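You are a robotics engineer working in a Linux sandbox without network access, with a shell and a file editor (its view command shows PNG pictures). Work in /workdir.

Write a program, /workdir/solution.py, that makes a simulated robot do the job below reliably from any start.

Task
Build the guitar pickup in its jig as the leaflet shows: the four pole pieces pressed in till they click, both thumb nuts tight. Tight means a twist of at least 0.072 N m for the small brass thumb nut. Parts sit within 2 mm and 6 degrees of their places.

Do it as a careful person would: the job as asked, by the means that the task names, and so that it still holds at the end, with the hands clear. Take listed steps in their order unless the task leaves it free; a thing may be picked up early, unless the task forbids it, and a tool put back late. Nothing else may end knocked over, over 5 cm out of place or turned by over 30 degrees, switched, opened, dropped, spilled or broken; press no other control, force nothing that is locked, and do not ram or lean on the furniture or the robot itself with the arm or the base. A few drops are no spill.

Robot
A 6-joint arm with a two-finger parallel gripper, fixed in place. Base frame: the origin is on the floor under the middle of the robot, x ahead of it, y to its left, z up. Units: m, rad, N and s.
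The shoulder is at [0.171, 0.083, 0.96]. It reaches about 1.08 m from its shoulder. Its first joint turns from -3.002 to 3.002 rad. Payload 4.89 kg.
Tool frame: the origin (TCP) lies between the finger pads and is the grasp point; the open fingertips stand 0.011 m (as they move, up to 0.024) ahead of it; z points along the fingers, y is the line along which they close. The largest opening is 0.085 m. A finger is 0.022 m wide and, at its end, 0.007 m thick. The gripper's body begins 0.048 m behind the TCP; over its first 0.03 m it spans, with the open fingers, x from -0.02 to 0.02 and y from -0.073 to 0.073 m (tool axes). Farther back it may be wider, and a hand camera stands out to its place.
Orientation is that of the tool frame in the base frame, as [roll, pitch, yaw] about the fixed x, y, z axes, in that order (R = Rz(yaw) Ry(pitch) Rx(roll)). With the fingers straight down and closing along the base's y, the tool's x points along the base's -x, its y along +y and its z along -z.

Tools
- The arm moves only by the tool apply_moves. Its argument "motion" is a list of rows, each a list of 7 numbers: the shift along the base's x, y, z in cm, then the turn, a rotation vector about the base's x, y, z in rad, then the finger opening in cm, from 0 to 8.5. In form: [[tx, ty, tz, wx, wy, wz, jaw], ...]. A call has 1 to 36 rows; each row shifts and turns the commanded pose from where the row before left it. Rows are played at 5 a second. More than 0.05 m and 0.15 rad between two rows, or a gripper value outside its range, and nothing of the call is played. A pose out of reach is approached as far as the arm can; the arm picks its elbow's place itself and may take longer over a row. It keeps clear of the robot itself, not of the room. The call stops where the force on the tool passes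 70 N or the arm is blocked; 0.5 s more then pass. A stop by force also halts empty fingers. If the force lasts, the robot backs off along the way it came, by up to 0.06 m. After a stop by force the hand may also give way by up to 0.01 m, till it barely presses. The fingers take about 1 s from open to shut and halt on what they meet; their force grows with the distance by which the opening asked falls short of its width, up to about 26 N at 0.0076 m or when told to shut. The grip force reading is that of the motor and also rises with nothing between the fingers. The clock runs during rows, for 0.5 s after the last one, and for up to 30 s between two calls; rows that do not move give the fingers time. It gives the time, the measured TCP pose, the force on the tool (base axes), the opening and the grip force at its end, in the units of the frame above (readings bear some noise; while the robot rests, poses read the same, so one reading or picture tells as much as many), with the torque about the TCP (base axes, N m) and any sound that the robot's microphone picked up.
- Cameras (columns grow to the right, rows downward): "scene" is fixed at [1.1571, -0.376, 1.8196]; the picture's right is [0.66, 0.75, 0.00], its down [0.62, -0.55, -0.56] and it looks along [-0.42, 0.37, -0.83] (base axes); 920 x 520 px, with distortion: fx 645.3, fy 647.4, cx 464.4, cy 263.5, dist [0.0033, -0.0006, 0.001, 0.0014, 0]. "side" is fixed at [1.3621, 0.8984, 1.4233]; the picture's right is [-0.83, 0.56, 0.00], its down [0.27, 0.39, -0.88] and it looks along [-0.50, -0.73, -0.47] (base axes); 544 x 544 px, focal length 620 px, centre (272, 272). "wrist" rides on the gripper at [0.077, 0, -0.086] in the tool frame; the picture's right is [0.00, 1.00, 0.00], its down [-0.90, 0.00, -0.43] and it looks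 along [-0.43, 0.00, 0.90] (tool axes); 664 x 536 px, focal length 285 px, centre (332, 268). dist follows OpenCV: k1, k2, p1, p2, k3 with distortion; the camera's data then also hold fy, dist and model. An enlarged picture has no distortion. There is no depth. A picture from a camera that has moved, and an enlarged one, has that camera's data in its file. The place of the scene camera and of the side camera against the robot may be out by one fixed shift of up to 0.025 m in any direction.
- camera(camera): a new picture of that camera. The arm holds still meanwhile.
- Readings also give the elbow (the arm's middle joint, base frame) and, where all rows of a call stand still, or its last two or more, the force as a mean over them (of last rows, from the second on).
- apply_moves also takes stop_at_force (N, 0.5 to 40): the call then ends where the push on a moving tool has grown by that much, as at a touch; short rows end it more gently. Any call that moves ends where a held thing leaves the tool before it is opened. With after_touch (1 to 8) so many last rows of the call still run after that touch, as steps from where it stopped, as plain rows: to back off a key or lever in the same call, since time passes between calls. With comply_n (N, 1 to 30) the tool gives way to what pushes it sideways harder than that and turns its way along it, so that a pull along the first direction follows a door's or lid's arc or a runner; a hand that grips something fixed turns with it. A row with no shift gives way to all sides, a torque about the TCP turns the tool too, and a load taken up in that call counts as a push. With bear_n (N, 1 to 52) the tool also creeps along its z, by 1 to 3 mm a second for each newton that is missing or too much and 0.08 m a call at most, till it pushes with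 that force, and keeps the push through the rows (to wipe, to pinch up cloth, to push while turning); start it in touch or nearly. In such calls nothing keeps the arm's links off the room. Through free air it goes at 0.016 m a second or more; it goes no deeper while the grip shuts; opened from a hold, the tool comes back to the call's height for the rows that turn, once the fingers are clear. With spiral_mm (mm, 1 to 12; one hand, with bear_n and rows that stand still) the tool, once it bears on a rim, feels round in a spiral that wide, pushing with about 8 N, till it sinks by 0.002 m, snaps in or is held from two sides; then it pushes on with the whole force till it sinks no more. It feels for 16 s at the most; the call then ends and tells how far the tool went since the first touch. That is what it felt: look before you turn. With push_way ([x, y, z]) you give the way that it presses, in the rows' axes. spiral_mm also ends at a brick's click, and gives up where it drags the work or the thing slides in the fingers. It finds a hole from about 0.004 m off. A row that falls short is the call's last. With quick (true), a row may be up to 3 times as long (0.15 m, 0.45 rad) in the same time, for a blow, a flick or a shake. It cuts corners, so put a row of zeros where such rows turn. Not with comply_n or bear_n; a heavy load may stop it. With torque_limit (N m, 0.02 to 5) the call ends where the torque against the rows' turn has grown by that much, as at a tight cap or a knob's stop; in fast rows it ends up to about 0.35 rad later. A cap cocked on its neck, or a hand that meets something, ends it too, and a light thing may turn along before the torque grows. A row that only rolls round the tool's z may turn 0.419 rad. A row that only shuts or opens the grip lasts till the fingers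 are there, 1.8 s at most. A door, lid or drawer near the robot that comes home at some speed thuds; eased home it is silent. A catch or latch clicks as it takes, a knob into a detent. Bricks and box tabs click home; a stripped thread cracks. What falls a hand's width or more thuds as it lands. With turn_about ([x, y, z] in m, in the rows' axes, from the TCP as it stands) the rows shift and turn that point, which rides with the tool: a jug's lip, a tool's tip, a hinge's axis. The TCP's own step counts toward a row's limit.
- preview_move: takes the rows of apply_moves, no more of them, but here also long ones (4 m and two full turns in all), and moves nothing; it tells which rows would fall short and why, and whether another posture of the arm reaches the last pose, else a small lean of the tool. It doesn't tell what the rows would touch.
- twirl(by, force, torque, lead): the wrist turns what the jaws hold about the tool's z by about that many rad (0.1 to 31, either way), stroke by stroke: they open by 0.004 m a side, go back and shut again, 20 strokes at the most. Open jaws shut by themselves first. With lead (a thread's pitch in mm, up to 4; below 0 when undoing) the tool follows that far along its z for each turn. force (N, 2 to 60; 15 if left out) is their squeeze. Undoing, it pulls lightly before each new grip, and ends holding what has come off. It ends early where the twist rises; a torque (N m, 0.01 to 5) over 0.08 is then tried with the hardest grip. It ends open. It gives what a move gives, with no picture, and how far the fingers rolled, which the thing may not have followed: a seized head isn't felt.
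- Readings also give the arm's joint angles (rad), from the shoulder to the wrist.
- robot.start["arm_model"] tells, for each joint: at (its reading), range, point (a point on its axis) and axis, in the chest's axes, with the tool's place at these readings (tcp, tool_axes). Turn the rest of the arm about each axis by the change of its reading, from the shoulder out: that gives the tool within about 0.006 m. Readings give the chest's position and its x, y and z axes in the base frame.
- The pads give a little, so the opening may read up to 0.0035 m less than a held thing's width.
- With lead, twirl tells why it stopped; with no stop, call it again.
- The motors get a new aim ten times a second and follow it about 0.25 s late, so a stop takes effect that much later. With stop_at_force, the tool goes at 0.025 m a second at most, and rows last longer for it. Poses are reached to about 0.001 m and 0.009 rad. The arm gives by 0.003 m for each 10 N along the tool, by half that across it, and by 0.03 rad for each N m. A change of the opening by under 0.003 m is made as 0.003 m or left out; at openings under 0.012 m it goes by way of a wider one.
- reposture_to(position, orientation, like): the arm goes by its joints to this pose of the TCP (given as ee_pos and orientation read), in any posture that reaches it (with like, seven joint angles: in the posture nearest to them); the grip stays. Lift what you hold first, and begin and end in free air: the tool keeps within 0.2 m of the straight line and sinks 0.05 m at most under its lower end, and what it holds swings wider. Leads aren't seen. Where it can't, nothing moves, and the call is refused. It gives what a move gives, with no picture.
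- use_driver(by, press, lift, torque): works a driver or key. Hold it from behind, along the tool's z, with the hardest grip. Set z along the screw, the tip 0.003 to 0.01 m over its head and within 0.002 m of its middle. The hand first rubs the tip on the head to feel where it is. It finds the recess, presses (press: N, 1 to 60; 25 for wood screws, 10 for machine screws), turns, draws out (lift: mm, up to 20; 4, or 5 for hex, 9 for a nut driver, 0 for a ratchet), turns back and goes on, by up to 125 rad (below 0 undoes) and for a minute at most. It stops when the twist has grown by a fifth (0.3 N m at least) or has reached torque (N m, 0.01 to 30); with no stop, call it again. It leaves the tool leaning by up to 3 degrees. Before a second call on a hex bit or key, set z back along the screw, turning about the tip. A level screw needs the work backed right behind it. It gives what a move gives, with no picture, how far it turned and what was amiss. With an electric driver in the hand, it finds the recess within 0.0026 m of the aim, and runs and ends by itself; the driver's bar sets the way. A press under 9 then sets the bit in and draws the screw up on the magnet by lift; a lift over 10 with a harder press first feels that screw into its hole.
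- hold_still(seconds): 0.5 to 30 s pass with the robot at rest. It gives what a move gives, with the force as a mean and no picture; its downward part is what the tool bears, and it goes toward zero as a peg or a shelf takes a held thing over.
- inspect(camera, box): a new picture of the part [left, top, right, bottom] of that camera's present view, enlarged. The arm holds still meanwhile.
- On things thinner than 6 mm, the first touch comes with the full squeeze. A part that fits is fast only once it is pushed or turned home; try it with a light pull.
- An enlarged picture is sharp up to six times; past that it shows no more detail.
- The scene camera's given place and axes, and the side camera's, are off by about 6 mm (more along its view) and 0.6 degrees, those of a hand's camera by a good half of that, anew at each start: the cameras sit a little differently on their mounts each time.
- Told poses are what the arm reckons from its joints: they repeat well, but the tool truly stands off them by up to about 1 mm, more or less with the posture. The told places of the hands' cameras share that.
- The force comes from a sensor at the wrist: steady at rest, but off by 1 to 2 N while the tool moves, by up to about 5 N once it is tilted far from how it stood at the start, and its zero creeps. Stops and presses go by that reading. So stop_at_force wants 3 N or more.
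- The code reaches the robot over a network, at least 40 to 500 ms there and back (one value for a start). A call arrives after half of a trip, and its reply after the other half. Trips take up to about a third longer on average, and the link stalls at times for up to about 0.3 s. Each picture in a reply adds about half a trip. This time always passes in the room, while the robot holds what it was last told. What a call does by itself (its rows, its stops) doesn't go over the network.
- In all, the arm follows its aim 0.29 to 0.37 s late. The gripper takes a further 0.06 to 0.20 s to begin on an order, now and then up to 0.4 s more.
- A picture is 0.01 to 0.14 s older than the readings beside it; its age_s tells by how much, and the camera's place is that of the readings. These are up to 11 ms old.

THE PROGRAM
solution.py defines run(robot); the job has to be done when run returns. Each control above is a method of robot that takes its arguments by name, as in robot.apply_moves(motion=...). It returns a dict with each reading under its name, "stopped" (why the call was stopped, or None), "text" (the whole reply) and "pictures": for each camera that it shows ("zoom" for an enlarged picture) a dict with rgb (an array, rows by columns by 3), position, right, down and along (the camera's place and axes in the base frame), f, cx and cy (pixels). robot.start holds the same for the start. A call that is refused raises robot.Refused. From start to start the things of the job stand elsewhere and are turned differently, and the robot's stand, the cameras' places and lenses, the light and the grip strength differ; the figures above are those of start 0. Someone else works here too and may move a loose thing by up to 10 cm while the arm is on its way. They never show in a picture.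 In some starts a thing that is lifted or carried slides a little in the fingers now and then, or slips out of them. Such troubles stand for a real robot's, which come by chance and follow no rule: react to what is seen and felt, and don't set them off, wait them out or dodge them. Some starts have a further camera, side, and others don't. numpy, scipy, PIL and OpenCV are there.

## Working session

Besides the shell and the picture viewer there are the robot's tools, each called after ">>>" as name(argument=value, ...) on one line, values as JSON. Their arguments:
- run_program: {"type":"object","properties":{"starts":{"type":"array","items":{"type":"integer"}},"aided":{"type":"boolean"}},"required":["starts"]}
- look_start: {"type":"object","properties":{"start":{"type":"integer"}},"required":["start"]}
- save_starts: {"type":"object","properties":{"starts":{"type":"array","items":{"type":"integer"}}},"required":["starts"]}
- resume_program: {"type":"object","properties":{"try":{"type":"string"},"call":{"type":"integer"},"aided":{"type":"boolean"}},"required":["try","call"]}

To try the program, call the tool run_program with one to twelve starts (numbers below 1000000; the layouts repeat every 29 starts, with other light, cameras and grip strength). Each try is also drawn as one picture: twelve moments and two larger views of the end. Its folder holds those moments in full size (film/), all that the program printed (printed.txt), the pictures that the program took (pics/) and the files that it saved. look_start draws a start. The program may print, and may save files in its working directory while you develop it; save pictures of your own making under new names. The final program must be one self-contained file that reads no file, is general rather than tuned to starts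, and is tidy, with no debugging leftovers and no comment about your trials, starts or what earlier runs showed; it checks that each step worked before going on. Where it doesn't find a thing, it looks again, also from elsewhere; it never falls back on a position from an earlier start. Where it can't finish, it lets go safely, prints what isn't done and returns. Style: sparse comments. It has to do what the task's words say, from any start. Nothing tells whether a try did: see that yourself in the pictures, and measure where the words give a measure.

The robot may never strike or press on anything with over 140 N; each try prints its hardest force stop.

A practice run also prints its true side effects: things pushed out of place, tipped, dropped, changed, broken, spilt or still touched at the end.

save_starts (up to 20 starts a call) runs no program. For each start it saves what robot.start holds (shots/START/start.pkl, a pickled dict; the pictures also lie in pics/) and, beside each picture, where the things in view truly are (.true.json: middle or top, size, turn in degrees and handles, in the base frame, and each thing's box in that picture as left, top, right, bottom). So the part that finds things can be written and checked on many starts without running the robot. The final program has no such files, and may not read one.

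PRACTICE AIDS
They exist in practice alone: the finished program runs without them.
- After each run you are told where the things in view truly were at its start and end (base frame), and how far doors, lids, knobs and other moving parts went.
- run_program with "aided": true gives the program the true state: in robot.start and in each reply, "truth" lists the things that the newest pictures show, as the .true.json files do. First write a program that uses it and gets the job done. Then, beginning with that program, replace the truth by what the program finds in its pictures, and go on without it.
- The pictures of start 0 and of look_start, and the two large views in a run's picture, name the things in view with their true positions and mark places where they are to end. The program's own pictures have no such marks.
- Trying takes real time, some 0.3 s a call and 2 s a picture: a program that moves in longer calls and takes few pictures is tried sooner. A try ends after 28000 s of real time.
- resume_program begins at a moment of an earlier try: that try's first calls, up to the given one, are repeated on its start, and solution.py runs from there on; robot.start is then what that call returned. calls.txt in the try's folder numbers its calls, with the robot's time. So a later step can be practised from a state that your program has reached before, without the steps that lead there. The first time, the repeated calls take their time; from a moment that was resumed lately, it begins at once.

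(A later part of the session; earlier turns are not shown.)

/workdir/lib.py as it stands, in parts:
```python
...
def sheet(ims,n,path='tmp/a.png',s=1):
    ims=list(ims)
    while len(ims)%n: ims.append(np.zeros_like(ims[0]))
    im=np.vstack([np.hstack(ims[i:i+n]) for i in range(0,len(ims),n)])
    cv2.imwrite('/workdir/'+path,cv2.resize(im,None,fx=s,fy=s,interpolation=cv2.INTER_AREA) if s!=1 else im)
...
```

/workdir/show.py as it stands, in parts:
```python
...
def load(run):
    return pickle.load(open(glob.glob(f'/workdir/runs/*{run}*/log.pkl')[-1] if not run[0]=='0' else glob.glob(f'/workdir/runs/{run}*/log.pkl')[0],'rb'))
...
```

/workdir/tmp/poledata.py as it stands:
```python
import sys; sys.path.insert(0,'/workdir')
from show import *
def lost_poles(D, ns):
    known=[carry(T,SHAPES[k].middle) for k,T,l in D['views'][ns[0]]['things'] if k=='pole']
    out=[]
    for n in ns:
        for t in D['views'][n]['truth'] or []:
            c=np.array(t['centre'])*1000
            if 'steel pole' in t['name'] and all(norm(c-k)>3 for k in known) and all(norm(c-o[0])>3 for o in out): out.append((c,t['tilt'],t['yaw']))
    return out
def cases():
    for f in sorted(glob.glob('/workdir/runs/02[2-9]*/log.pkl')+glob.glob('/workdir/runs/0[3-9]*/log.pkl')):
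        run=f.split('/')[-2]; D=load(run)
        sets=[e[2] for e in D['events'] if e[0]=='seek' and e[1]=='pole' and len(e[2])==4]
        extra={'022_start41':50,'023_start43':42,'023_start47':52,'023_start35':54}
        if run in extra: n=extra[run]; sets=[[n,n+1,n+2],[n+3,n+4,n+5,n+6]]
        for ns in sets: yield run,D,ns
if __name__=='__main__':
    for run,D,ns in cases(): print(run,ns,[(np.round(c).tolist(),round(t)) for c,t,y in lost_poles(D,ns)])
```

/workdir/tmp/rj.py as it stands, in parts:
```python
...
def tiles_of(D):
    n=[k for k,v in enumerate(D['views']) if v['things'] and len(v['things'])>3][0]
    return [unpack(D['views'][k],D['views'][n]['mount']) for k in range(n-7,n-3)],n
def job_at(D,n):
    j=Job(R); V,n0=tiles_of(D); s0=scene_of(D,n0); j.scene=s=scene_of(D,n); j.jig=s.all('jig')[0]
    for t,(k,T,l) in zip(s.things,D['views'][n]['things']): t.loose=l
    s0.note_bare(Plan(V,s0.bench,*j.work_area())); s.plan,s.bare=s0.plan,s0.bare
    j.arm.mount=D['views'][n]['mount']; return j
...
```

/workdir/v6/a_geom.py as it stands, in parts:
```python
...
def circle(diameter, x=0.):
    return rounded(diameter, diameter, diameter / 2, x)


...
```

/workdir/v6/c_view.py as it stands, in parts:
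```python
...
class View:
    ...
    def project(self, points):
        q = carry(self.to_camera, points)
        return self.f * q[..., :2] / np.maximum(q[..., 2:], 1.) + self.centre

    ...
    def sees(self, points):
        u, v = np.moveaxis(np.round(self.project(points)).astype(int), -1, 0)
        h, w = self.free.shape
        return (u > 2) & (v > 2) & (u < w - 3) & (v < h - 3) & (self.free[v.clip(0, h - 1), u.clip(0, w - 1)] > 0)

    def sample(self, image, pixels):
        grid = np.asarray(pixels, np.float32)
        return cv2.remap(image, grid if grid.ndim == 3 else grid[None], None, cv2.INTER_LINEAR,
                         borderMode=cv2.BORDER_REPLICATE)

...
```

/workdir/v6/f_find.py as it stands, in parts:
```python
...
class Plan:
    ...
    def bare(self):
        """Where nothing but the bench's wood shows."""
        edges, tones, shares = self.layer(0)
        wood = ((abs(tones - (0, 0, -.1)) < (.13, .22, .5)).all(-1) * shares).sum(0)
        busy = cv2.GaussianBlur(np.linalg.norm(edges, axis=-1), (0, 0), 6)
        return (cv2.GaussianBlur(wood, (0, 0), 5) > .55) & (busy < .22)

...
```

```bash
cd /workdir && cat src/f_find.py src/g_scene.py
```

```text
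# ---------------------------------------------------------------- finding things

@functools.cache
def template(kind, roll):
    """How a lying thing shows from about above: edge points by height with their normals' angles, and points on and around it."""
    shape, T = SHAPES[kind], resting(kind, roll)
    edges = []
    for azimuth in np.arange(6) * math.pi / 3:
        way = np.array([.3 * math.cos(azimuth), .3 * math.sin(azimuth), 1])
        points, tangents = shape.contour(carry(inv(T), 900 * way))
        tangents = tangents @ T[:3, :3].T
        tangents -= np.outer(tangents[:, 2], way)
        edges.append(np.c_[carry(T, points), np.arctan2(tangents[:, 0], -tangents[:, 1])])
    edges = np.vstack(edges)
    band = (edges[:, 2].max() - edges[:, 2]) // 4.5
    rims = [edges[band == k] for k in np.unique(band) if np.mean(band == k) > .08]
    grid = np.mgrid[-90:90, -90:90, :1].reshape(3, -1).T
    apart = cKDTree(carry(T, shape.cloud)[:, :2]).query(grid[:, :2], distance_upper_bound=5)[0]
    return rims, carry(T, shape.body), grid[abs(apart - 4) < .6]


class Plan:
    """The views, laid over each other as seen from straight above, without the edges of the known solids."""

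    def __init__(self, views, bench, lo, hi, cell=1.5, known=()):
        self.views, self.bench, self.cell = views, bench, cell
        self.grid = np.stack(np.meshgrid(*(np.arange(lo[k], hi[k], cell) for k in (0, 1))), -1)
        self.smooth = [cv2.GaussianBlur(view.rgb, (0, 0), .5 * cell * view.f / (view.eye[2] - bench)) for view in views]
        self.unexplained = [view.beside_edges(known) for view in views]
        self.layers = {}

    def layer(self, height):
        """Edges and colours of a plane over the bench, with each view's share in them."""
        height = round(height / 2) * 2
        if height not in self.layers:
            points = np.dstack([self.grid, np.full(self.grid.shape[:2], self.bench + height)])
            seen = np.array([ndimage.binary_erosion(view.sees(points), iterations=2) for view in self.views])
            shares = (seen / np.maximum(seen.sum(0), 1.3)).astype(np.float32)
            edges, tones = 0, []
            for view, smooth, unexplained, share in zip(self.views, self.smooth, self.unexplained, shares):
                pixels = view.project(points)
                field = edge_field(view.sample(smooth, pixels), .8) * view.sample(unexplained, pixels)[..., None]
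                edges = edges + field * (share / (np.linalg.norm(field, axis=-1) + .15 ** 2))[..., None]
                tones.append(view.sample(view.tones, pixels))
            self.layers[height] = edges, np.array(tones), shares
        return self.layers[height]

    def stencil(self, points, weights, yaw, half):
        image = np.zeros((2 * half + 1,) * 2, np.float32)
        cells = np.round(carry(pose(turn=(0, 0, yaw)), points[:, :3])[:, :2] / self.cell).astype(int) + half
        np.add.at(image, (cells[:, 1], cells[:, 0]), weights)
        return cv2.GaussianBlur(image, (0, 0), .7)

    def cells(self, points):
        cells = np.round((np.asarray(points)[..., :2] - self.grid[0, 0]) / self.cell).astype(int)
        return cells[..., 1].clip(0, len(self.grid) - 1), cells[..., 0].clip(0, self.grid.shape[1] - 1)

    def distance_from(self, points):
        empty = np.ones(self.grid.shape[:2], bool)
        empty[self.cells(points)] = False
        return ndimage.distance_transform_edt(empty) * self.cell

    def bare(self):
        """Where nothing but the bench's wood shows."""
        edges, tones, shares = self.layer(0)
        wood = ((abs(tones - (0, 0, -.1)) < (.13, .22, .5)).all(-1) * shares).sum(0)
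        busy = cv2.GaussianBlur(np.linalg.norm(edges, axis=-1), (0, 0), 6)
        return (cv2.GaussianBlur(wood, (0, 0), 5) > .55) & (busy < .22)

    def scores(self, kind, roll, floor, taken):
        """How well a thing fits at each place by its edges and its colour, beside the points that are taken; and at which yaw."""
        shape, (rims, body, around) = SHAPES[kind], template(kind, roll)
        count, half = sum(map(len, rims)), int((shape.radius + 6) / self.cell) + 2
        clear = (self.distance_from(taken) > 3).astype(np.float32)
        _, tones, shares = self.layer(floor + body[:, 2].mean())
        colour = (likeness(tones, kind) * shares).sum(0) * (1 if kind in PLATES else .4 * clear)
        fields = [[field * clear for field in cv2.split(self.layer(floor + rim[:, 2].mean())[0])] for rim in rims]
        halves = 1 if roll == 0 or kind in REVERSIBLE else 2
        steps = 1 if kind in ROUND and roll != QUARTER else max(int(shape.radius * 1.2 / self.cell), 8) * halves
        scores, yaws = np.full(colour.shape, -1.), np.zeros(colour.shape)
        for yaw in np.linspace(0, halves * math.pi, steps, endpoint=False):
            patch = self.stencil(body, 1 / len(body), yaw, half) - self.stencil(around, .7 / len(around), yaw, half)
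            score = cv2.filter2D(colour, -1, patch)
            for rim, pair in zip(rims, fields):
                for field, part in zip(pair, (np.cos, np.sin)):
                    score += cv2.filter2D(field, -1, self.stencil(rim, part(2 * (rim[:, 3] + yaw)) / count, yaw, half))
            if kind not in PLATES:
                score /= np.maximum(cv2.filter2D(clear, -1, self.stencil(np.vstack(rims), 1 / count, yaw, half)), .5) ** .7
            yaws[score > scores] = yaw
            scores = np.maximum(scores, score)
        return scores, yaws

    def peaks(self, scores, count, apart):
        scores = scores.copy()
        for _ in range(count):
            cell = np.unravel_index(scores.argmax(), scores.shape)
            yield cell
            scores[np.linalg.norm(self.grid - self.grid[cell], axis=-1) < max(10, apart)] = -9

    def guess(self, kind, roll, floor, cell, yaw):
        return pose((*self.grid[cell], self.bench + floor), (0, 0, yaw)) @ resting(kind, roll)


def views_of(shape, T, views):
    """The views that show most of a shape, the steepest first."""
    points = carry(T, shape.body)
    shares = [view.sees(points).mean() for view in views]
    rank = [share + unit(view.eye - T[:3, 3])[2] for view, share in zip(views, shares)]
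    return [views[k] for k in np.argsort(rank)[::-1] if shares[k] > .4][:4]


def colour_score(kind, T, views, others):
    points, scores = carry(T, SHAPES[kind].body), [0]
    for view in views:
        shows = in_sight(points, view, others)
        alike = likeness(view.sample(view.tones, view.project(points))[0], kind)
        scores.append(alike[shows].sum() / max(shows.sum(), len(points) / 2))
    return max(scores)


def levelled(kind, T, floor):
    """The pose in which a thing rests on a level floor, nearest to T."""
    middle = carry(T, SHAPES[kind].middle)
    return pose((*middle[:2], floor), (0, 0, yaw_of(T))) @ resting(kind, nearest_lie(kind, T))


def fit_leaning(kind, T, views, bench):
    """Tries the ways in which a thing may lean on something, about where it shows at T."""
    shape, eye = SHAPES[kind], views[0].eye
    pivot = shape.body.mean(0)
    middle, tries = carry(T, pivot), []
    pitches = (0,) if kind in ROUND and nearest_lie(kind, T) == QUARTER else (0, .2, -.2, .42, -.42)
    for roll, pitch in itertools.product((0, .2, -.2, .45, -.45, .7, -.7), pitches):
        R = (pose(turn=(0, 0, yaw_of(T))) @ pose(turn=(0, pitch, 0)) @ pose(turn=(nearest_lie(kind, T) + roll, 0, 0))
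             @ pose(-pivot))
        z = max(bench - lowest(shape, R), middle[2] + 2)
        at = eye + (middle - eye) * (z - eye[2]) / (middle[2] - eye[2])
        spans = COARSE[2:] if kind in ROUND else (6,) + COARSE[:-1]
        tries.append(fit(shape, shifted(R, at), views[:1], spans, FREE * (1, 1, .3, .3, .3, 1)))
    tries.sort(key=lambda match: -match.score)
    return best(fit(shape, match.pose, views, COARSE[2 * (kind in ROUND):] + FINE) for match in tries[:5])


def footing(kind, T, bench, others):
    """Whether the bench or the others hold a thing in this pose, and what share of it lies inside them."""
    cloud, body = carry(T, SHAPES[kind].cloud), carry(T, SHAPES[kind].body)
    level = min(abs(tilt_of(T) - roll) for roll in LIES[kind]) < .12
    borne, inside = level and cloud[:, 2].min() < bench + 2.5, body[:, 2] < bench - 1
    for other, at in others:
        borne |= cKDTree(carry(at, other.cloud)).query(cloud)[0].min() < 3
        inside |= other.inside(carry(inv(at), body))
    return borne, inside.mean()


def match_near(kind, guess, views, bench, others):
    """The best pose of a thing near a guess; its score falls where it floats or cuts into something."""
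    shape = SHAPES[kind]
    views = views_of(shape, guess, views)
    others = [(s, T) for s, T in others if norm(T[:3, 3] - guess[:3, 3]) < s.radius + shape.radius + 40]
    if not views:
        return Found(guess, 0, 0)
    spans = COARSE + FINE
    if kind == 'nut' and nearest_lie(kind, guess) == QUARTER:
        spun = (turned(guess, yaw * UP, carry(guess, shape.middle)) for yaw in np.arange(16) * math.pi / 8)
        guess = best(fit(shape, T, views, spans, LEVEL + (0, 0, 2, 0, 0, 0)) for T in spun).pose
    matches = [fit(shape, levelled(kind, guess, bench), views, spans, LEVEL, others)]
    raised = lowest(shape, guess) > bench + 2 or abs(tilt_of(guess) - nearest_lie(kind, guess)) > .05
    may_lean = kind not in FIXTURES and (kind in PLATES or raised or matches[0].score < .6)
    if may_lean and colour_score(kind, guess, views, ()) > .15:
        match = best([fit_leaning(kind, guess, views, bench), fit(shape, guess, views, spans)])
        T = tidied(kind, match.pose)
        level = levelled(kind, T, 0)
        if norm(rotvec(T @ inv(level))) < (.15 if kind in ROUND else .05):
            floor = carry(T, shape.middle)[2] - carry(level, shape.middle)[2]
            if floor < bench + 1.5:
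                match = fit(shape, shifted(level, bench * UP), views, spans, LEVEL, others)
            elif kind in ROUND:
                match = fit(shape, shifted(level, floor * UP), views, FINE, LEVEL + (0, 0, 5, 0, 0, 0), others)
        if lowest(shape, match.pose) < bench + 48:
            matches.append(match)
    found = []
    for match in matches:
        borne, inside = footing(kind, match.pose, bench, others) if kind not in FIXTURES else (True, 0)
        doubt = .12 * (not borne and kind not in PLATES) + max(inside - .1, 0)
        found.append(Found(tidied(kind, match.pose), match.score - doubt, colour_score(kind, match.pose, views, others)))
    return best(found)


def match_pole(guesses, views, bench, others):
    """The best pose of a pole piece near the guesses; it is taken to lie or stand straight if that fits about as well."""
    shape, spans, found = SHAPES['pole'], COARSE[1:] + FINE, []
    tries = sorted((fit(shape, T, views, COARSE[1:], FREE / 4) for T in guesses), key=lambda match: -match.scores.mean())
    for rough, slide in itertools.product(tries[:6], (0, -3, 3)):
        leaning = fit(shape, rough.pose @ pose((0, 0, slide)), views, spans, FREE / 4)
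        T = tidied('pole', leaning.pose)
        level = levelled('pole', T, 0)
        floor = carry(T, shape.middle)[2] - carry(level, shape.middle)[2]
        floor, sink = (bench, 0) if floor < bench + 2.5 else (floor, 3)
        straight = fit(shape, shifted(level, floor * UP), views, spans, LEVEL + (0, 0, sink, 0, 0, 0))
        for match, doubt in ((straight, 0), (leaning, .05)):
            borne, inside = footing('pole', match.pose, bench, others)
            found.append(Found(tidied('pole', match.pose), match.scores.mean() - doubt - inside - .1 * (not borne), 0))
    return best(found)


Found = collections.namedtuple('Found', 'pose score colour')


def convincing(kind, found, fallen=False):
    if kind == 'pole':
        return found.score > .4
    # A fallen part may be half hidden, but edges in the wood may pass for a cover on its side.
    score = found.score + fallen * (-.06 if kind == 'cover' else .13)
    alike = score > (.4 if kind in FIXTURES else .45) and score + found.colour > (.85 if kind == 'jig' else 1.05)
    return alike or found.score > .66 and found.colour > .05


# ---------------------------------------------------------------- what is on the bench

class Thing:
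    def __init__(self, kind, at, racked=False, fallen=False):
        self.kind, self.shape, self.pose = kind, SHAPES[kind], at
        self.loose, self.racked, self.fallen = kind not in FIXTURES, racked, fallen

    @property
    def cloud(self):
        return carry(self.pose, self.shape.cloud)

    @property
    def middle(self):
        return carry(self.pose, self.shape.middle)

    def lies_under(self, other):
        """Whether the other thing reaches over this one."""
        mine, its = carry(self.pose, self.shape.body), other.cloud
        apart, nearest = cKDTree(mine[:, :2]).query(its[:, :2])
        over = apart < 1.5
        return over.sum() > 2 and np.median(its[over, 2] - mine[nearest[over], 2]) > 1


Snapshot = collections.namedtuple('Snapshot', 'views things')


class Scene:
    COUNTS = {'jig': 1, 'rack': 1, 'base': 1, 'fibre': 1, 'ring': 1, 'cover': 1, 'coil': 1, 'nut': 2, 'rest': 3, 'pole': 4}

    def __init__(self):
        self.things, self.bench, self.plan, self.bare = [], None, None, None
        self.clutter = self.bumps = np.empty((0, 3))

    def all(self, kind):
        return [thing for thing in self.things if thing.kind == kind]

    def missing(self, kind):
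        return self.COUNTS[kind] - len(self.all(kind))

    def solids(self, *without):
        return [(thing.shape, thing.pose) for thing in self.things if thing not in without]

    def points(self, *without):
        return np.vstack([thing.cloud for thing in self.things if thing not in without] + [np.empty((0, 3))])

    def obstacles(self, near, *without):
        points = np.vstack([self.points(*without), self.bumps])
        return points[np.linalg.norm(points[:, :2] - near[:2], axis=1) < 140]

    def relief(self, floor, spread, *without):
        """A function that tells the height of the floor or the things within spread of some places."""
        tops = np.vstack([self.points(*without), self.bumps, np.zeros(3)])
        corner = tops[:, :2].min(0) - 16
        heights = np.full(((tops[:, :2].max(0) - corner) // 2).astype(int) + 9, float(floor))

        def cells(points):
            return tuple(np.clip((points[:, :2] - corner) // 2, 0, np.subtract(heights.shape, 1)).astype(int).T)

        np.maximum.at(heights, cells(tops), tops[:, 2])
        heights = ndimage.maximum_filter(ndimage.grey_closing(heights, 2), spread + 1)
        return lambda points: heights[cells(points)]

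    def roof(self, floor, *without):
        """A function that tells how far some points have to rise to pass over the floor and the things."""
        height = self.relief(floor, 6, *without)
        return lambda points: (height(points) - points[:, 2]).max()

    def rack_places(self):
        return [self.all('rack')[0].pose @ pose((x, 0, POLE_IN_RACK)) for x in RACK_X]

    def known(self, kind, T, *without):
        middle = carry(T, SHAPES[kind].middle)
        return any(norm(thing.middle - middle) < thing.shape.radius / 2 for thing in self.all(kind) if thing not in without)

    def search(self, plan, kinds):
        """Adds the missing things of these kinds where they stand the right way up."""
        for kind in filter(self.missing, kinds):
            floor, spare = (6, 1) if kind in PLATES else (0, 3)
            scores, yaws = plan.scores(kind, 0, floor, np.vstack([self.points(), self.clutter]))
            matches = [match_near(kind, plan.guess(kind, 0, floor, cell, yaws[cell]), plan.views, self.bench, self.solids())
                       for cell in plan.peaks(scores, self.missing(kind) + spare, SHAPES[kind].radius / 3)]
            for found in sorted(matches, key=lambda found: -found.score):
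                if convincing(kind, found) and self.missing(kind) and not self.known(kind, found.pose):
                    self.things.append(Thing(kind, found.pose))

    def seek(self, kind, views, lo, hi, *without):
        """Where a part may lie, any way up and on top of anything."""
        small, solids, points = kind in ROUND, self.solids(*without), self.points(*without)
        plan = Plan(views, self.bench, lo, hi, .75 if small else 1.5, solids)
        heights = points[:, 2] - self.bench
        top = heights[((points[:, :2] > lo) & (points[:, :2] < hi)).all(1)].max(initial=0)
        floors = [floor for floor in ((0, 8, 12, 18, 24, 30, 35) if small else (0, 9, 20, 33)) if floor < top + 2]
        matches = []
        for roll in LIES[kind]:
            maps = []
            for floor in floors:
                scores, yaws = plan.scores(kind, roll, floor, np.vstack([points[heights > floor + 3], self.clutter]))
                borne = not floor or plan.distance_from(points[heights > floor - 4]) < SHAPES[kind].radius
                maps.append((scores - .2 * (1 - borne), yaws))
            scores, yaws = np.array(maps).swapaxes(0, 1)
            for cell in plan.peaks(scores.max(0), 3, SHAPES[kind].radius / 3):
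                for level in np.argsort(-scores[:, cell[0], cell[1]])[:2]:
                    guess = plan.guess(kind, roll, floors[level], cell, yaws[level][cell])
                    matches.append(match_near(kind, guess, views, self.bench, solids))
        return matches

    def pole_places(self, lo, hi):
        """The two ends of a pole piece, for each way in which it may stand, lie or lean."""
        under, beside = (self.relief(self.bench, spread) for spread in (0, 4))
        places = np.mgrid[lo[0]:hi[0]:2, lo[1]:hi[1]:2].reshape(2, -1).T
        places = np.c_[places, under(places)]
        ends = [(places, places + 26 * UP)]
        for yaw in np.arange(24) * math.pi / 12:
            level = np.array([math.cos(yaw), math.sin(yaw), 0])
            if yaw < 3:
                ends.append((places + 3 * UP - 13 * level, places + 3 * UP + 13 * level))
            for pitch in (0, .2, .4, .6, .85, 1.1, 1.35):
                feet, axis = places + 3 * math.cos(pitch) * UP, level * math.cos(pitch) + UP * math.sin(pitch)
                feet = feet[np.any([beside(feet + run * axis) > feet[:, 2] + run * axis[2] - 3.5 for run in (8, 16, 24)], 0)
                            & (feet[:, 2] + 99 * pitch > self.bench + 5)]
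                feet = feet[np.all([under(feet + run * axis) < feet[:, 2] + run * axis[2] for run in (8, 16, 24)], 0)]
                ends.append((feet, feet + 26 * axis))
        return np.concatenate(ends, 1)

    def stray_poles(self, before, after, lo, hi):
        """A pole piece looks too like its surroundings, so it is sought where the pictures have changed.
        Gives, for each such place, how well a pole piece explains the change and the likeliest poses."""
        changes = [view.changes_since(earlier) for view, earlier in zip(after.views, before.views)]

        def evidence(points):
            seen = np.array([view.sees(points) for view in after.views])
            values = [ndimage.map_coordinates(change, np.moveaxis(view.project(points), -1, 0)[::-1], order=0)
                      for view, change in zip(after.views, changes)]
            return (np.sqrt(np.clip(values, 0, 1)) * seen).sum(0) / np.maximum(seen.sum(0), 1.3)

        def explain(thing):
            for view, change in zip(after.views, changes):
                change *= view.beside(thing.cloud)

        for thing in before.things:
            if thing.kind == 'pole' and not self.known('pole', thing.pose):
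                yield 1 - evidence(carry(thing.pose, np.outer((12, 16, 20, 24), UP))).mean(), [thing.pose]
        for things, others in ((before.things, after.things), (after.things, before.things)):
            for thing in things:
                if not any(other.kind == thing.kind and abs(other.cloud - thing.cloud).max() < 2 for other in others):
                    explain(thing)
        grid = np.mgrid[lo[0]:hi[0]:3, lo[1]:hi[1]:3, 3:36:8].reshape(3, -1).T + self.bench * UP
        for _ in range(5):
            spot = grid[evidence(grid).argmax()]
            feet, heads = self.pole_places(spot[:2] - 28, spot[:2] + 28)
            scores = np.mean([evidence(feet + share * (heads - feet)) for share in np.linspace(.08, .92, 6)], 0)
            score, poses = scores.max(), []
            for _ in range(40):
                k = scores.argmax()
                poses.append(tidied('pole', pose(feet[k], turn_between(UP, unit(heads[k] - feet[k])))))
                scores[np.linalg.norm(np.c_[feet - feet[k], heads - heads[k]], axis=1) < 4] = 0
            yield score, poses
            explain(Thing('pole', poses[0]))
            grid = grid[np.linalg.norm(grid - spot, axis=1) > 10]

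    def note_clutter(self, marks, cell=6.):
        """Roofs over whatever else stands up from the bench, a little wider than its marks show it."""
        marks = marks[(abs(marks[:, 2] - self.bench - 160) < 130) & (abs(marks[:, :2]) < 1400).all(1)]
        marks = marks[cKDTree(self.points()[:, :2]).query(marks[:, :2])[0] > 20]
        marks = np.unique(np.round(marks / cell), axis=0) * cell
        marks = marks[cKDTree(marks).query_ball_point(marks, 25, return_length=True) >= 4]
        if len(marks):
            corner = marks[:, :2].min(0) - 15 * cell
            cells = np.round((marks[:, :2] - corner) / cell).astype(int)
            roof = np.zeros(cells.max(0) + 16)
            np.maximum.at(roof, tuple(cells.T), marks[:, 2])
            roof = ndimage.grey_closing(roof, 13)
            distance, nearest = ndimage.distance_transform_edt(roof == 0, cell, return_indices=True)
            covered = distance <= 20
            places, heights = np.argwhere(covered) * cell + corner, roof[tuple(nearest)][covered] + 8 - self.bench
            self.clutter = np.vstack([np.c_[places, self.bench + heights * share] for share in (1, .67, .33)])

    def note_bare(self, plan):
        """The bench is also bare among the known things, and where it is only stained."""
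        among = cv2.convexHull(np.int32(plan.cells(self.points())[::-1]).T)
        bare = cv2.fillConvexPoly(plan.bare().astype(np.uint8), among, 1)
        patches, _ = ndimage.label(bare == 0)
        self.plan, self.bare = plan, (bare > 0) | (np.bincount(patches.ravel())[patches] * plan.cell ** 2 < 1300)

    def raise_by(self, rise):
        self.bench += rise
        self.clutter = self.clutter + rise * UP
        for thing in self.things:
            thing.pose = shifted(thing.pose, rise * UP)

    def free_spots(self, half_length, room, near, *without):
        """Places and yaws where a thing can lie on the bare bench with room around it, the best first."""
        plan = self.plan
        space = np.minimum(plan.distance_from(np.vstack([self.points(*without), self.bumps])),
                           ndimage.distance_transform_edt(np.pad(self.bare, 1))[1:-1, 1:-1] * plan.cell + 10)
        places = plan.grid[::7, ::7].reshape(-1, 2)
        aloof = cKDTree(np.vstack([self.clutter, np.zeros(3)])[:, :2]).query(places)[0]
        spots = []
        for yaw in np.arange(4) * math.pi / 4:
            along = np.outer(np.linspace(-half_length, half_length, 7), (math.cos(yaw), math.sin(yaw)))
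            least = space[plan.cells(places[:, None] + along)].min(1)
            cost = (np.linalg.norm(places - near[:2], axis=1) + 8 * np.maximum(room + 10 - least, 0)
                    + 30 * np.maximum(room - least, 0) + 3 * np.maximum(140 - aloof, 0))
            spots += [(c, *place, yaw) for c, place in zip(cost[least > room - 8], places[least > room - 8])]
        return (pose((x, y, self.bench), (0, 0, yaw)) for _, x, y, yaw in sorted(spots))
```

```bash
cd /workdir && cat src/c_view.py src/e_calib.py
```

```text
# ---------------------------------------------------------------- pictures

class View:
    """A picture of the hand camera, with the tool's pose and opening at that time."""
    BLURS = (1., 2., 4.)

    def __init__(self, picture, tool, gap, mount):
        self.rgb, self.tool, self.gap = picture['rgb'], tool, gap
        self.f, self.centre = picture['f'], np.array([picture['cx'], picture['cy']]) - .5
        self.fields = {}
        self.remount(mount)

    def remount(self, mount):
        self.camera = self.tool @ mount
        self.eye, self.to_camera = self.camera[:3, 3], inv(self.camera)
        self.free = np.ones(self.rgb.shape[:2], np.uint8)
        for lo, hi in hand_outline(self.gap):
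            corners = carry(self.tool, list(itertools.product(*zip(lo, hi))))
            cv2.fillConvexPoly(self.free, cv2.convexHull(self.project(corners).astype(np.int32)), 0)

    def project(self, points):
        q = carry(self.to_camera, points)
        return self.f * q[..., :2] / np.maximum(q[..., 2:], 1.) + self.centre

    def rays(self, pixels):
        q = (np.asarray(pixels, float) - self.centre) / self.f
        return np.concatenate([q, np.ones_like(q[..., :1])], -1) @ self.camera[:3, :3].T

    def on_level(self, pixels, z):
        rays = self.rays(pixels)
        return self.eye + rays * (z - self.eye[2]) / rays[..., 2:]

    def sees(self, points):
        u, v = np.moveaxis(np.round(self.project(points)).astype(int), -1, 0)
        h, w = self.free.shape
        return (u > 2) & (v > 2) & (u < w - 3) & (v < h - 3) & (self.free[v.clip(0, h - 1), u.clip(0, w - 1)] > 0)

    def sample(self, image, pixels):
        grid = np.asarray(pixels, np.float32)
        return cv2.remap(image, grid if grid.ndim == 3 else grid[None], None, cv2.INTER_LINEAR,
                         borderMode=cv2.BORDER_REPLICATE)

    def tones(self):
        """Each pixel's colour against that of the bench's wood."""
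        r, g, b = np.moveaxis(np.log(cv2.GaussianBlur(self.rgb, (0, 0), 1).astype(np.float32) + 8), -1, 0)
        tones = np.dstack([r - g, g - b, g])
        some = tones[::4, ::4][self.free[::4, ::4] > 0]
        wood = np.array([.2, .34, np.percentile(some[:, 2], 75)])
        for spread in (2, 1.5, 1, 1):
            weight = np.exp(-np.square((some - wood) / (.06, .12, .3) / spread).sum(1) / 2) + 1e-9
            wood = weight @ some / weight.sum()
        return tones - wood.astype(np.float32)

    def beside_edges(self, solids):
        """A mask that blanks out the solids' edges."""
        mask = np.ones_like(self.free)
        for shape, T in solids:
            points, tangents = shape.contour(carry(inv(T), self.eye))
            ends = np.stack([self.project(carry(T, points + side * tangents)) for side in (-1.1, 1.1)], 1)
            width = max(2, round(1.8 * self.f / norm(T[:3, 3] - self.eye)))
            cv2.polylines(mask, list(np.round(ends.clip(-1e4, 1e4)).astype(np.int32)), False, 0, width)
        return mask

    def beside(self, cloud):
        """A mask that blanks out a thing."""
        hull = cv2.convexHull(self.project(cloud).clip(-1e4, 1e4).astype(np.int32))
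        return cv2.erode(cv2.fillConvexPoly(np.ones_like(self.free), hull, 0), None, iterations=round(self.f / 120))

    def field(self, blur):
        if blur not in self.fields:
            self.fields[blur] = edge_field(self.rgb, blur)
        return self.fields[blur]

    def edges_near(self, pixels, normals, span):
        """Offset along each normal of the likeliest edge within span pixels, and its strength."""
        blur = min(self.BLURS, key=lambda b: abs(math.log(b * 5 / span)))
        steps = np.linspace(-1, 1, 13)
        field = self.sample(self.field(blur), pixels[:, None] + (steps * span)[:, None] * normals[:, None])
        nx, ny = normals[:, :1], normals[:, 1:]
        power = np.sqrt(np.maximum(field[..., 0] * (nx * nx - ny * ny) + field[..., 1] * 2 * nx * ny, 0))
        before, here, after = power[:, :-2], power[:, 1:-1], power[:, 2:]
        clarity = here ** 2 / (here ** 2 + FAINT_EDGE ** 2) * ((here >= before) & (here > after))
        rows, best = np.arange(len(pixels)), (clarity * np.exp(-1.5 * steps[1:-1] ** 2)).argmax(1)
        before, here, after = before[rows, best], here[rows, best], after[rows, best]
        between = np.clip((after - before) / (2 * np.maximum(2 * here - before - after, 1e-9)), -.5, .5)
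        return (best - 5 + between) * span / 6, clarity[rows, best]

    def changes_since(self, earlier):
        """How much each pixel stands out as changed against a picture from the same place."""
        pixels = np.indices(self.free.shape)[::-1].transpose(1, 2, 0)
        new, old = (np.log(cv2.GaussianBlur(view.rgb.astype(np.float32), (0, 0), .8) + 20) for view in (self, earlier))
        old = earlier.sample(old, earlier.project(self.eye + 300 * self.rays(pixels)))
        old += np.median((new - old)[self.free > 0], 0)
        change = np.square(new - new.clip(cv2.erode(old, None), cv2.dilate(old, None))).sum(2)
        change = change / (change + .3 ** 2) * self.free
        return cv2.GaussianBlur(change, (0, 0), self.f / 250) - .6 * cv2.GaussianBlur(change, (0, 0), self.f / 40)


FAINT_EDGE = .1


def edge_field(rgb, blur):
    """Colour gradient as a vector of doubled angle; its length is the squared step height."""
    level = cv2.GaussianBlur(np.log(rgb.astype(np.float32) + 25), (0, 0), blur)
    gx, gy = (cv2.Sobel(level, -1, k, 1 - k, scale=math.hypot(blur, 1) * 2.5 / 8) for k in (1, 0))
    return np.dstack([(gx * gx - gy * gy).sum(2), (2 * gx * gy).sum(2)])


def likeness(tones, kind):
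    usual, spread = np.array(COLOURS[kind], np.float32)
    return np.exp(-np.square((tones - usual) / spread).sum(-1) / 4)


def in_sight(points, view, others):
    shows = view.sees(points)
    for other, at in others:
        back = inv(at)
        shows[shows] = ~other.hides(carry(back, points[shows]), carry(back, view.eye))
    return shows


def visible_edges(shape, T, view, others=()):
    """The edges of a shape at T that the view can show, and the count of those that face it."""
    points, tangents = shape.contour(carry(inv(T), view.eye))
    shows = in_sight(carry(T, points), view, others)
    return points[shows], tangents[shows], len(points)


def measure_edges(T, view, points, tangents, span, slide=(0, 0)):
    """For each edge point: miss in mm, clarity, image normal, and how the miss changes with a shift of the point."""
    world = carry(T, points)
    pixels = view.project(world)
    along = unit(view.project(world + .1 * tangents @ T[:3, :3].T) - pixels)
    normals = np.c_[-along[:, 1], along[:, 0]]
    q = carry(view.to_camera, world)
    scale = view.f / np.maximum(q[:, 2], 1.)
    offset, clarity = view.edges_near(pixels + np.outer(scale, slide), normals, max(span * scale.mean(), 2.5))
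    slope = np.c_[normals, -(normals * q[:, :2]).sum(1) / q[:, 2]] @ view.camera[:3, :3].T
    return offset / scale, clarity, normals, slope


# How far a fit may stray, along and about the base's axes.
FREE, LEVEL = np.array([20, 20, 20, .7, .7, .7]), np.array([20, 20, .1, .001, .001, .7])
STEADY, UPRIGHT = np.array([3, 3, .1, .004, .004, .05]), np.array([3, 3, .1, .002, .002, .002])
COARSE, FINE = (4, 3, 2, 1.5, 1, 1), (2, 1.4, 1, .7, .5, .5)
Match = collections.namedtuple('Match', 'pose score scores')


def fit(shape, T, views, spans=FINE, leeway=FREE, others=(), axes=np.eye(3)):
    """Moves the shape from T onto the edges in the views. A view's score is the share of the edges that it bears out."""
    first, slides, scores = T, np.zeros((len(views), 2)), np.zeros(len(views))
    ranges = np.array([norm(T[:3, 3] - view.eye) for view in views])
    stiffness = np.diag(1 / np.square(np.r_[leeway, np.repeat(.1 + ranges / 1500, 2)]))
    stiffness[:6, :6] = np.kron(np.eye(2), axes) @ stiffness[:6, :6] @ np.kron(np.eye(2), axes.T)
    for k, span in enumerate(spans):
        if k % 3 == 0:
            seen = [visible_edges(shape, T, view, others) for view in views]
        H, g = stiffness, -stiffness @ np.r_[difference(T, first), slides.ravel()]
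        for n, (view, (points, tangents, count)) in enumerate(zip(views, seen)):
            scores[n] = 0
            if len(points) < 8:
                continue
            miss, clarity, normals, slope = measure_edges(T, view, points, tangents, span, slides[n])
            pixel = ranges[n] / view.f
            width = max(span * .3, pixel * .8)
            weight = clarity / (1 + (miss / width) ** 2) ** 2 / (2 * width) ** 2
            J = np.zeros((len(points), len(g)))
            J[:, :3], J[:, 3:6] = slope, np.cross(points @ T[:3, :3].T, slope)
            J[:, 6 + 2 * n:8 + 2 * n] = normals
            H, g = H + J.T @ (J * weight[:, None]), g + J.T @ (weight * miss)
            scores[n] = (clarity * np.exp(-(miss / max(.35, pixel)) ** 2)).sum() / max(len(points), count * .55)
        step = np.linalg.solve(H, g)
        T, slides = turned(shifted(T, step[:3]), step[3:6]), slides + step[6:].reshape(-1, 2)
    return Match(T, np.sort(scores)[-2:].mean(), scores)


def best(matches):
    return max(matches, key=lambda match: match.score)


# ---------------------------------------------------------------- where the camera really sits

def landmarks(views):
    """Pairs of sight lines, in camera axes, to marks that two of the views share."""
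    finder, found, pairs = cv2.SIFT_create(1500, contrastThreshold=.012), [], []
    for view in views:
        grey = cv2.GaussianBlur(cv2.cvtColor(view.rgb, cv2.COLOR_RGB2GRAY), (0, 0), .7)
        marks, looks = finder.detectAndCompute(grey, view.free)
        if len(marks) > 10:
            pixels = np.array([mark.pt for mark in marks]) - .25
            found.append((view, unit(np.c_[(pixels - view.centre) / view.f, np.ones(len(pixels))]), looks))
    for (a, rays_a, looks_a), (b, rays_b, looks_b) in itertools.combinations(found, 2):
        same = [m for m, rival in cv2.BFMatcher().knnMatch(looks_a, looks_b, k=2) if m.distance < .75 * rival.distance]
        if norm(a.eye - b.eye) > 40:
            pairs.append((a, rays_a[[m.queryIdx for m in same]], b, rays_b[[m.trainIdx for m in same]]))
    return pairs


def triangulate(pairs, mount):
    """The marks' places, and by how much (in mm at 250 mm) their sight lines pass each other."""
    points, misses = [], []
    for a, rays_a, b, rays_b in pairs:
        A, B = a.tool @ mount, b.tool @ mount
        rays_a, rays_b, baseline = rays_a @ A[:3, :3].T, rays_b @ B[:3, :3].T, B[:3, 3] - A[:3, 3]
        normal = np.cross(rays_a, rays_b)
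        depth = (np.cross(baseline, rays_b) * normal).sum(1) / (np.square(normal).sum(1) + 1e-12)
        points.append(A[:3, 3] + rays_a * depth[:, None])
        misses.append(unit(normal) @ baseline / np.maximum(abs(depth), 100) * 250)
    return np.vstack(points), np.concatenate(misses)


def commonest_height(points, within):
    z = np.sort(points[:, 2])
    level = z[(np.searchsorted(z, z + within) - np.searchsorted(z, z - within)).argmax()]
    return float(np.median(z[abs(z - level) < within]))


def calibrate(pairs):
    """The mount that makes the sight lines meet. Its shift along the tool stays unknown."""
    def mount_of(x):
        return turned(shifted(MOUNT, (x[0], x[1], 0)), x[2:] / 1000)

    def misfit(x, scale):
        misses = triangulate(pairs, mount_of(x))[1]
        return np.r_[misses / np.hypot(misses, 2 * scale), x / (4, 4, 12, 12, 12)]

    x = np.zeros(5)
    for scale in (3, 1, .4, .2):
        x = least_squares(misfit, x, args=(scale,)).x
    return mount_of(x)
```

```bash
cd /workdir && python -c "
import cv2,numpy as np
n=[474,476,478,480,482,484,486,488,495,497,499,501]
ims=[cv2.resize(cv2.imread('runs/034_start410/pics/%03d_zoom.png'%k),(480,388)) for k in n]
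for im,k in zip(ims,n): cv2.putText(im,str(k),(5,25),0,.8,(0,255,0),2)
cv2.imwrite('tmp/a.png',np.vstack([np.hstack(ims[i:i+4]) for i in (0,4,8)]))
"; for k in 482 484 486 488 495 497; do cat runs/034_start410/pics/${k}_zoom.json; echo; done
```

```text
{"position": [0.7834, 0.0372, 1.0119], "right": [-1.0, -0.0012, 0.0032], "down": [0.0003, 0.9014, 0.433], "along": [-0.0033, 0.433, -0.9014], "f": 1425.9, "cx": 577.5, "cy": 190.4, "age_s": 0.115}
{"position": [0.8359, 0.037, 1.0113], "right": [-1.0, -0.001, 0.0029], "down": [0.0004, 0.9014, 0.4329], "along": [-0.003, 0.4329, -0.9014], "f": 1431.9, "cx": 80.5, "cy": 187.5, "age_s": 0.097}
{"position": [0.8429, -0.1885, 1.0324], "right": [-0.296, 0.9552, 0.0035], "down": [0.8616, 0.2655, 0.4327], "along": [0.4124, 0.1312, -0.9015], "f": 1658.0, "cx": 576.6, "cy": 332.1, "age_s": 0.095}
{"position": [0.8553, -0.237, 1.0298], "right": [-0.296, 0.955, -0.0196], "down": [0.8447, 0.2713, 0.4614], "along": [0.446, 0.1201, -0.8869], "f": 1643.6, "cx": 80.8, "cy": 348.8, "age_s": 0.09}
{"position": [0.8353, -0.0128, 1.0108], "right": [-1.0, -0.0002, 0.0058], "down": [0.0024, 0.9024, 0.4309], "along": [-0.0054, 0.4309, -0.9024], "f": 498.6, "cx": 247.0, "cy": 236.5, "age_s": 0.089}
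{"position": [0.7835, -0.0128, 1.0113], "right": [-1.0, -0.0009, 0.003], "down": [0.0005, 0.9018, 0.4321], "along": [-0.0031, 0.4321, -0.9018], "f": 495.4, "cx": 418.1, "cy": 238.4, "age_s": 0.098}
```

View /workdir/tmp/a.png

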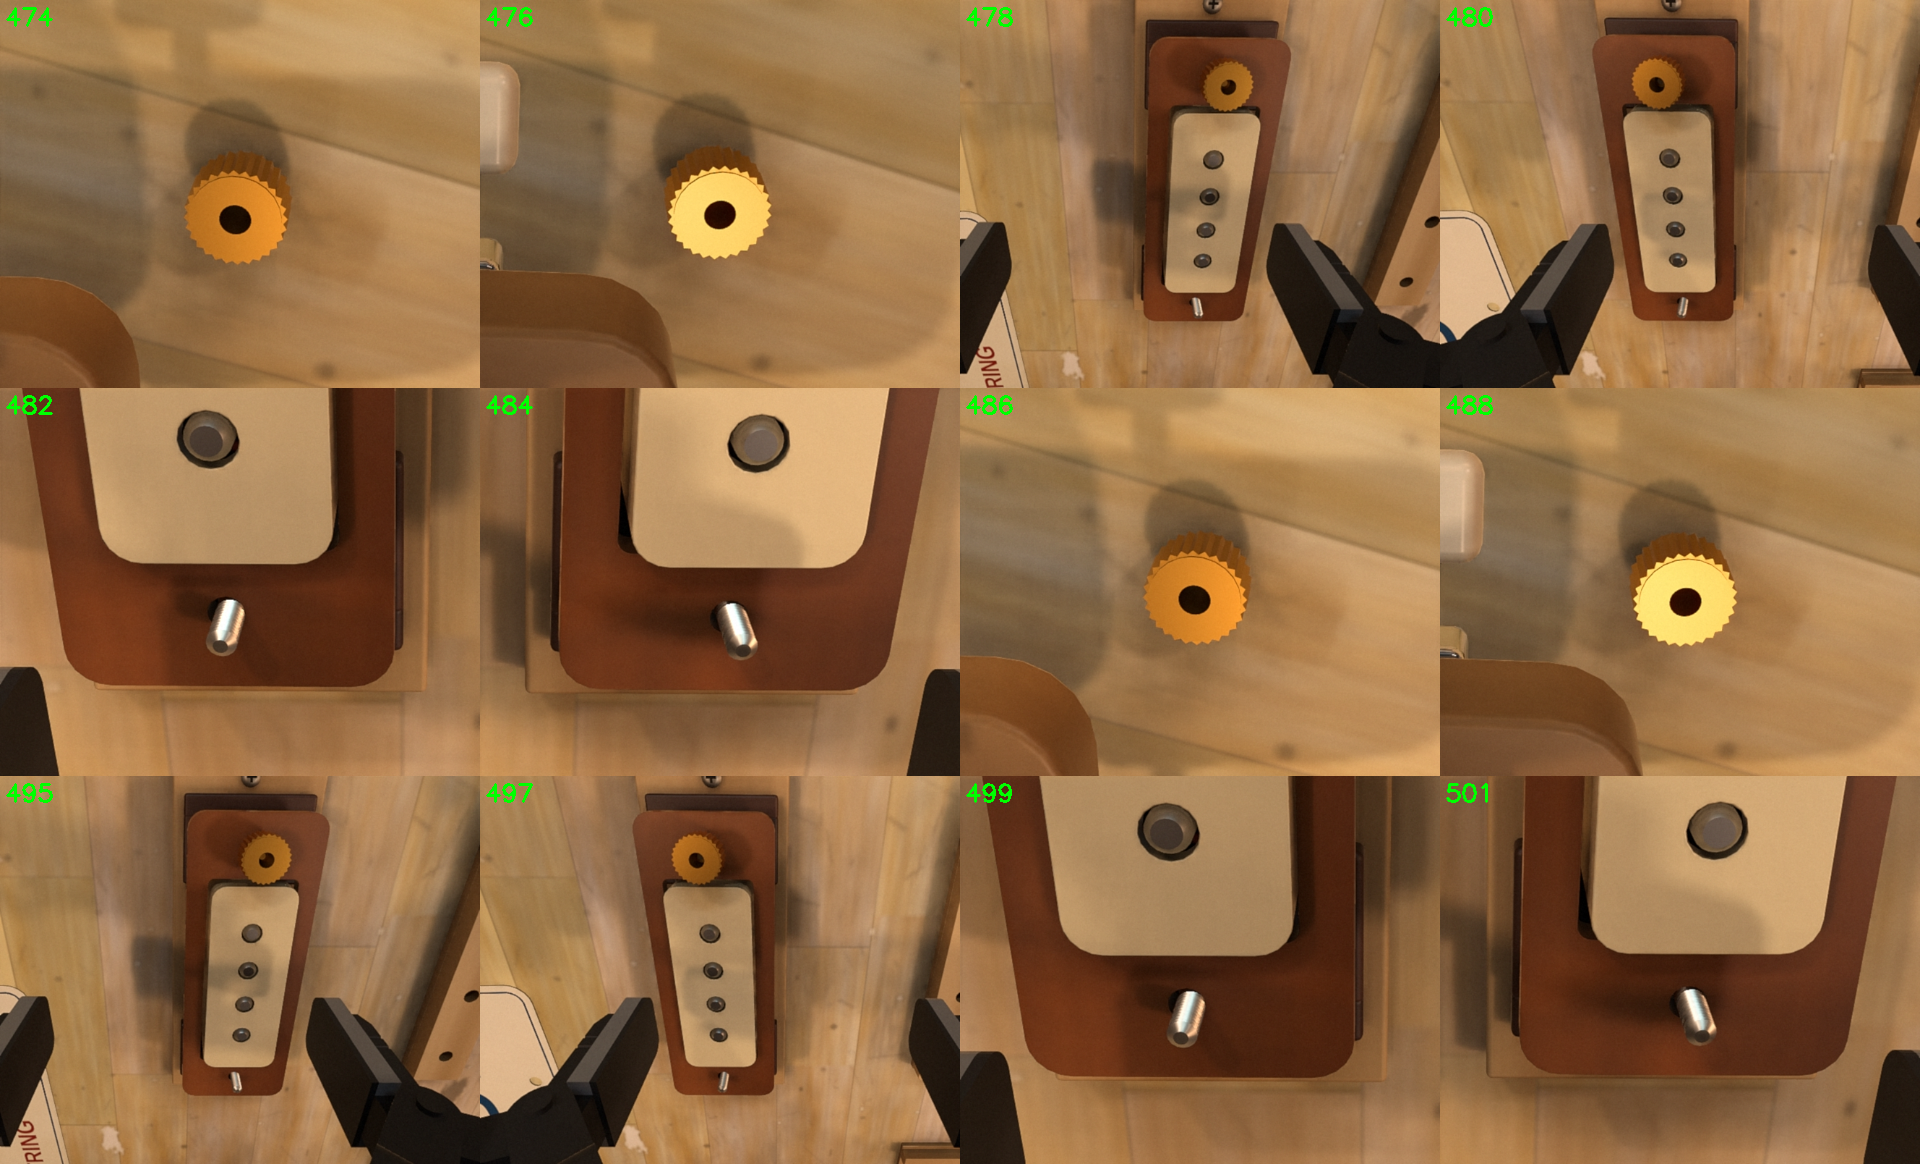

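```bash
cd /workdir/tmp && cat pole.py | head -30; cat > m1.py <<'EOF'
from rj import *
ims=[]
for r in sys.argv[1:]:
    D=load(r); V,n=tiles_of(D); j=job_at(D,n+3); s=j.scene; p=s.plan
    pts=np.dstack([p.grid,np.full(p.grid.shape[:2],s.bench)])
    seen=np.array([v.sees(pts) for v in V]); im=sum(v.sample(v.rgb,v.project(pts)).astype(float)*k[...,None] for v,k in zip(V,seen))/np.maximum(seen.sum(0),1)[...,None]
    im=np.ascontiguousarray(im[...,::-1].astype(np.uint8))
    im=cv2.resize(im,None,fx=1.6,fy=1.6)
    cv2.drawContours(im,cv2.findContours(cv2.resize(s.bare.astype(np.uint8),None,fx=1.6,fy=1.6,interpolation=0),cv2.RETR_LIST,cv2.CHAIN_APPROX_NONE)[0],-1,(0,255,0),1)
    for P in D['clutter'][:len(D['clutter'])//3]:
        c=(P[:2]-p.grid[0,0])/p.cell*1.6; cv2.circle(im,(int(c[0]),int(c[1])),1,(0,0,255) if P[2]>s.bench+70 else (255,0,0),-1)
    ims.append(im)
sheet(ims,4)
EOF
OMP_NUM_THREADS=1 python m1.py 033_start378 033_start380 033_start381 033_start391 032_start350 032_start353 032_start355 032_start360
```

```text
import sys,time; sys.path.insert(0,'/workdir/tmp')
from poledata import *
def scene_of(D,n):
    s=Scene(); s.bench=D['views'][n]['bench']; s.things=[Thing(k,T) for k,T,l in D['views'][n]['things']]; s.clutter=D['clutter']; return s
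def area_of(views,s):
    P=np.array([v.on_level(np.array([332.,268]),s.bench+10) for v in views])[:,:2]
    if np.ptp(P,axis=0).max()>100:
        j=s.all('jig')[0].pose[:2,3]; return j+(-250,-370),j+(190,330)
    c=P.mean(0); return c-115,c+115
if __name__=='__main__':
  for k,(run,D,ns) in enumerate(cases()):
    if k%2!=int(sys.argv[1]): continue
    s=scene_of(D,ns[0]); views=[view(D,n) for n in ns]; lo,hi=area_of(views,s); truth=lost_poles(D,ns)
    t=time.process_time()
    feet,heads=s.pole_places(lo,hi); t1=time.process_time()-t
    U=[v.unexplained(s.solids()) for v in views]
    E=np.array([v.flanks(feet,heads,3) for v in U]); mid=(feet+heads)/2
    seen=np.array([v.sees(mid) for v in views])
    score=(E*seen).sum(0)/np.maximum(seen.sum(0),2.5)
    out=[]; sc=score.copy()
    for _ in range(25):
        i=sc.argmax(); d=min(norm(mid[i]-c) for c,_,_ in truth); out.append('%.2f%s'%(sc[i],'*%d'%d if d<8 else '')); sc[np.linalg.norm(mid-mid[i],axis=1)<9]=0
    print(run,ns[0],len(truth),len(feet),'%.1f %.1fs'%(t1,time.process_time()-t),' '.join(o for j,o in enumerate(out) if j<5 or '*' in o and (out.__setitem__(j,o) or 1)),[j for j,o in enumerate(out) if '*' in o],flush=True)
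```

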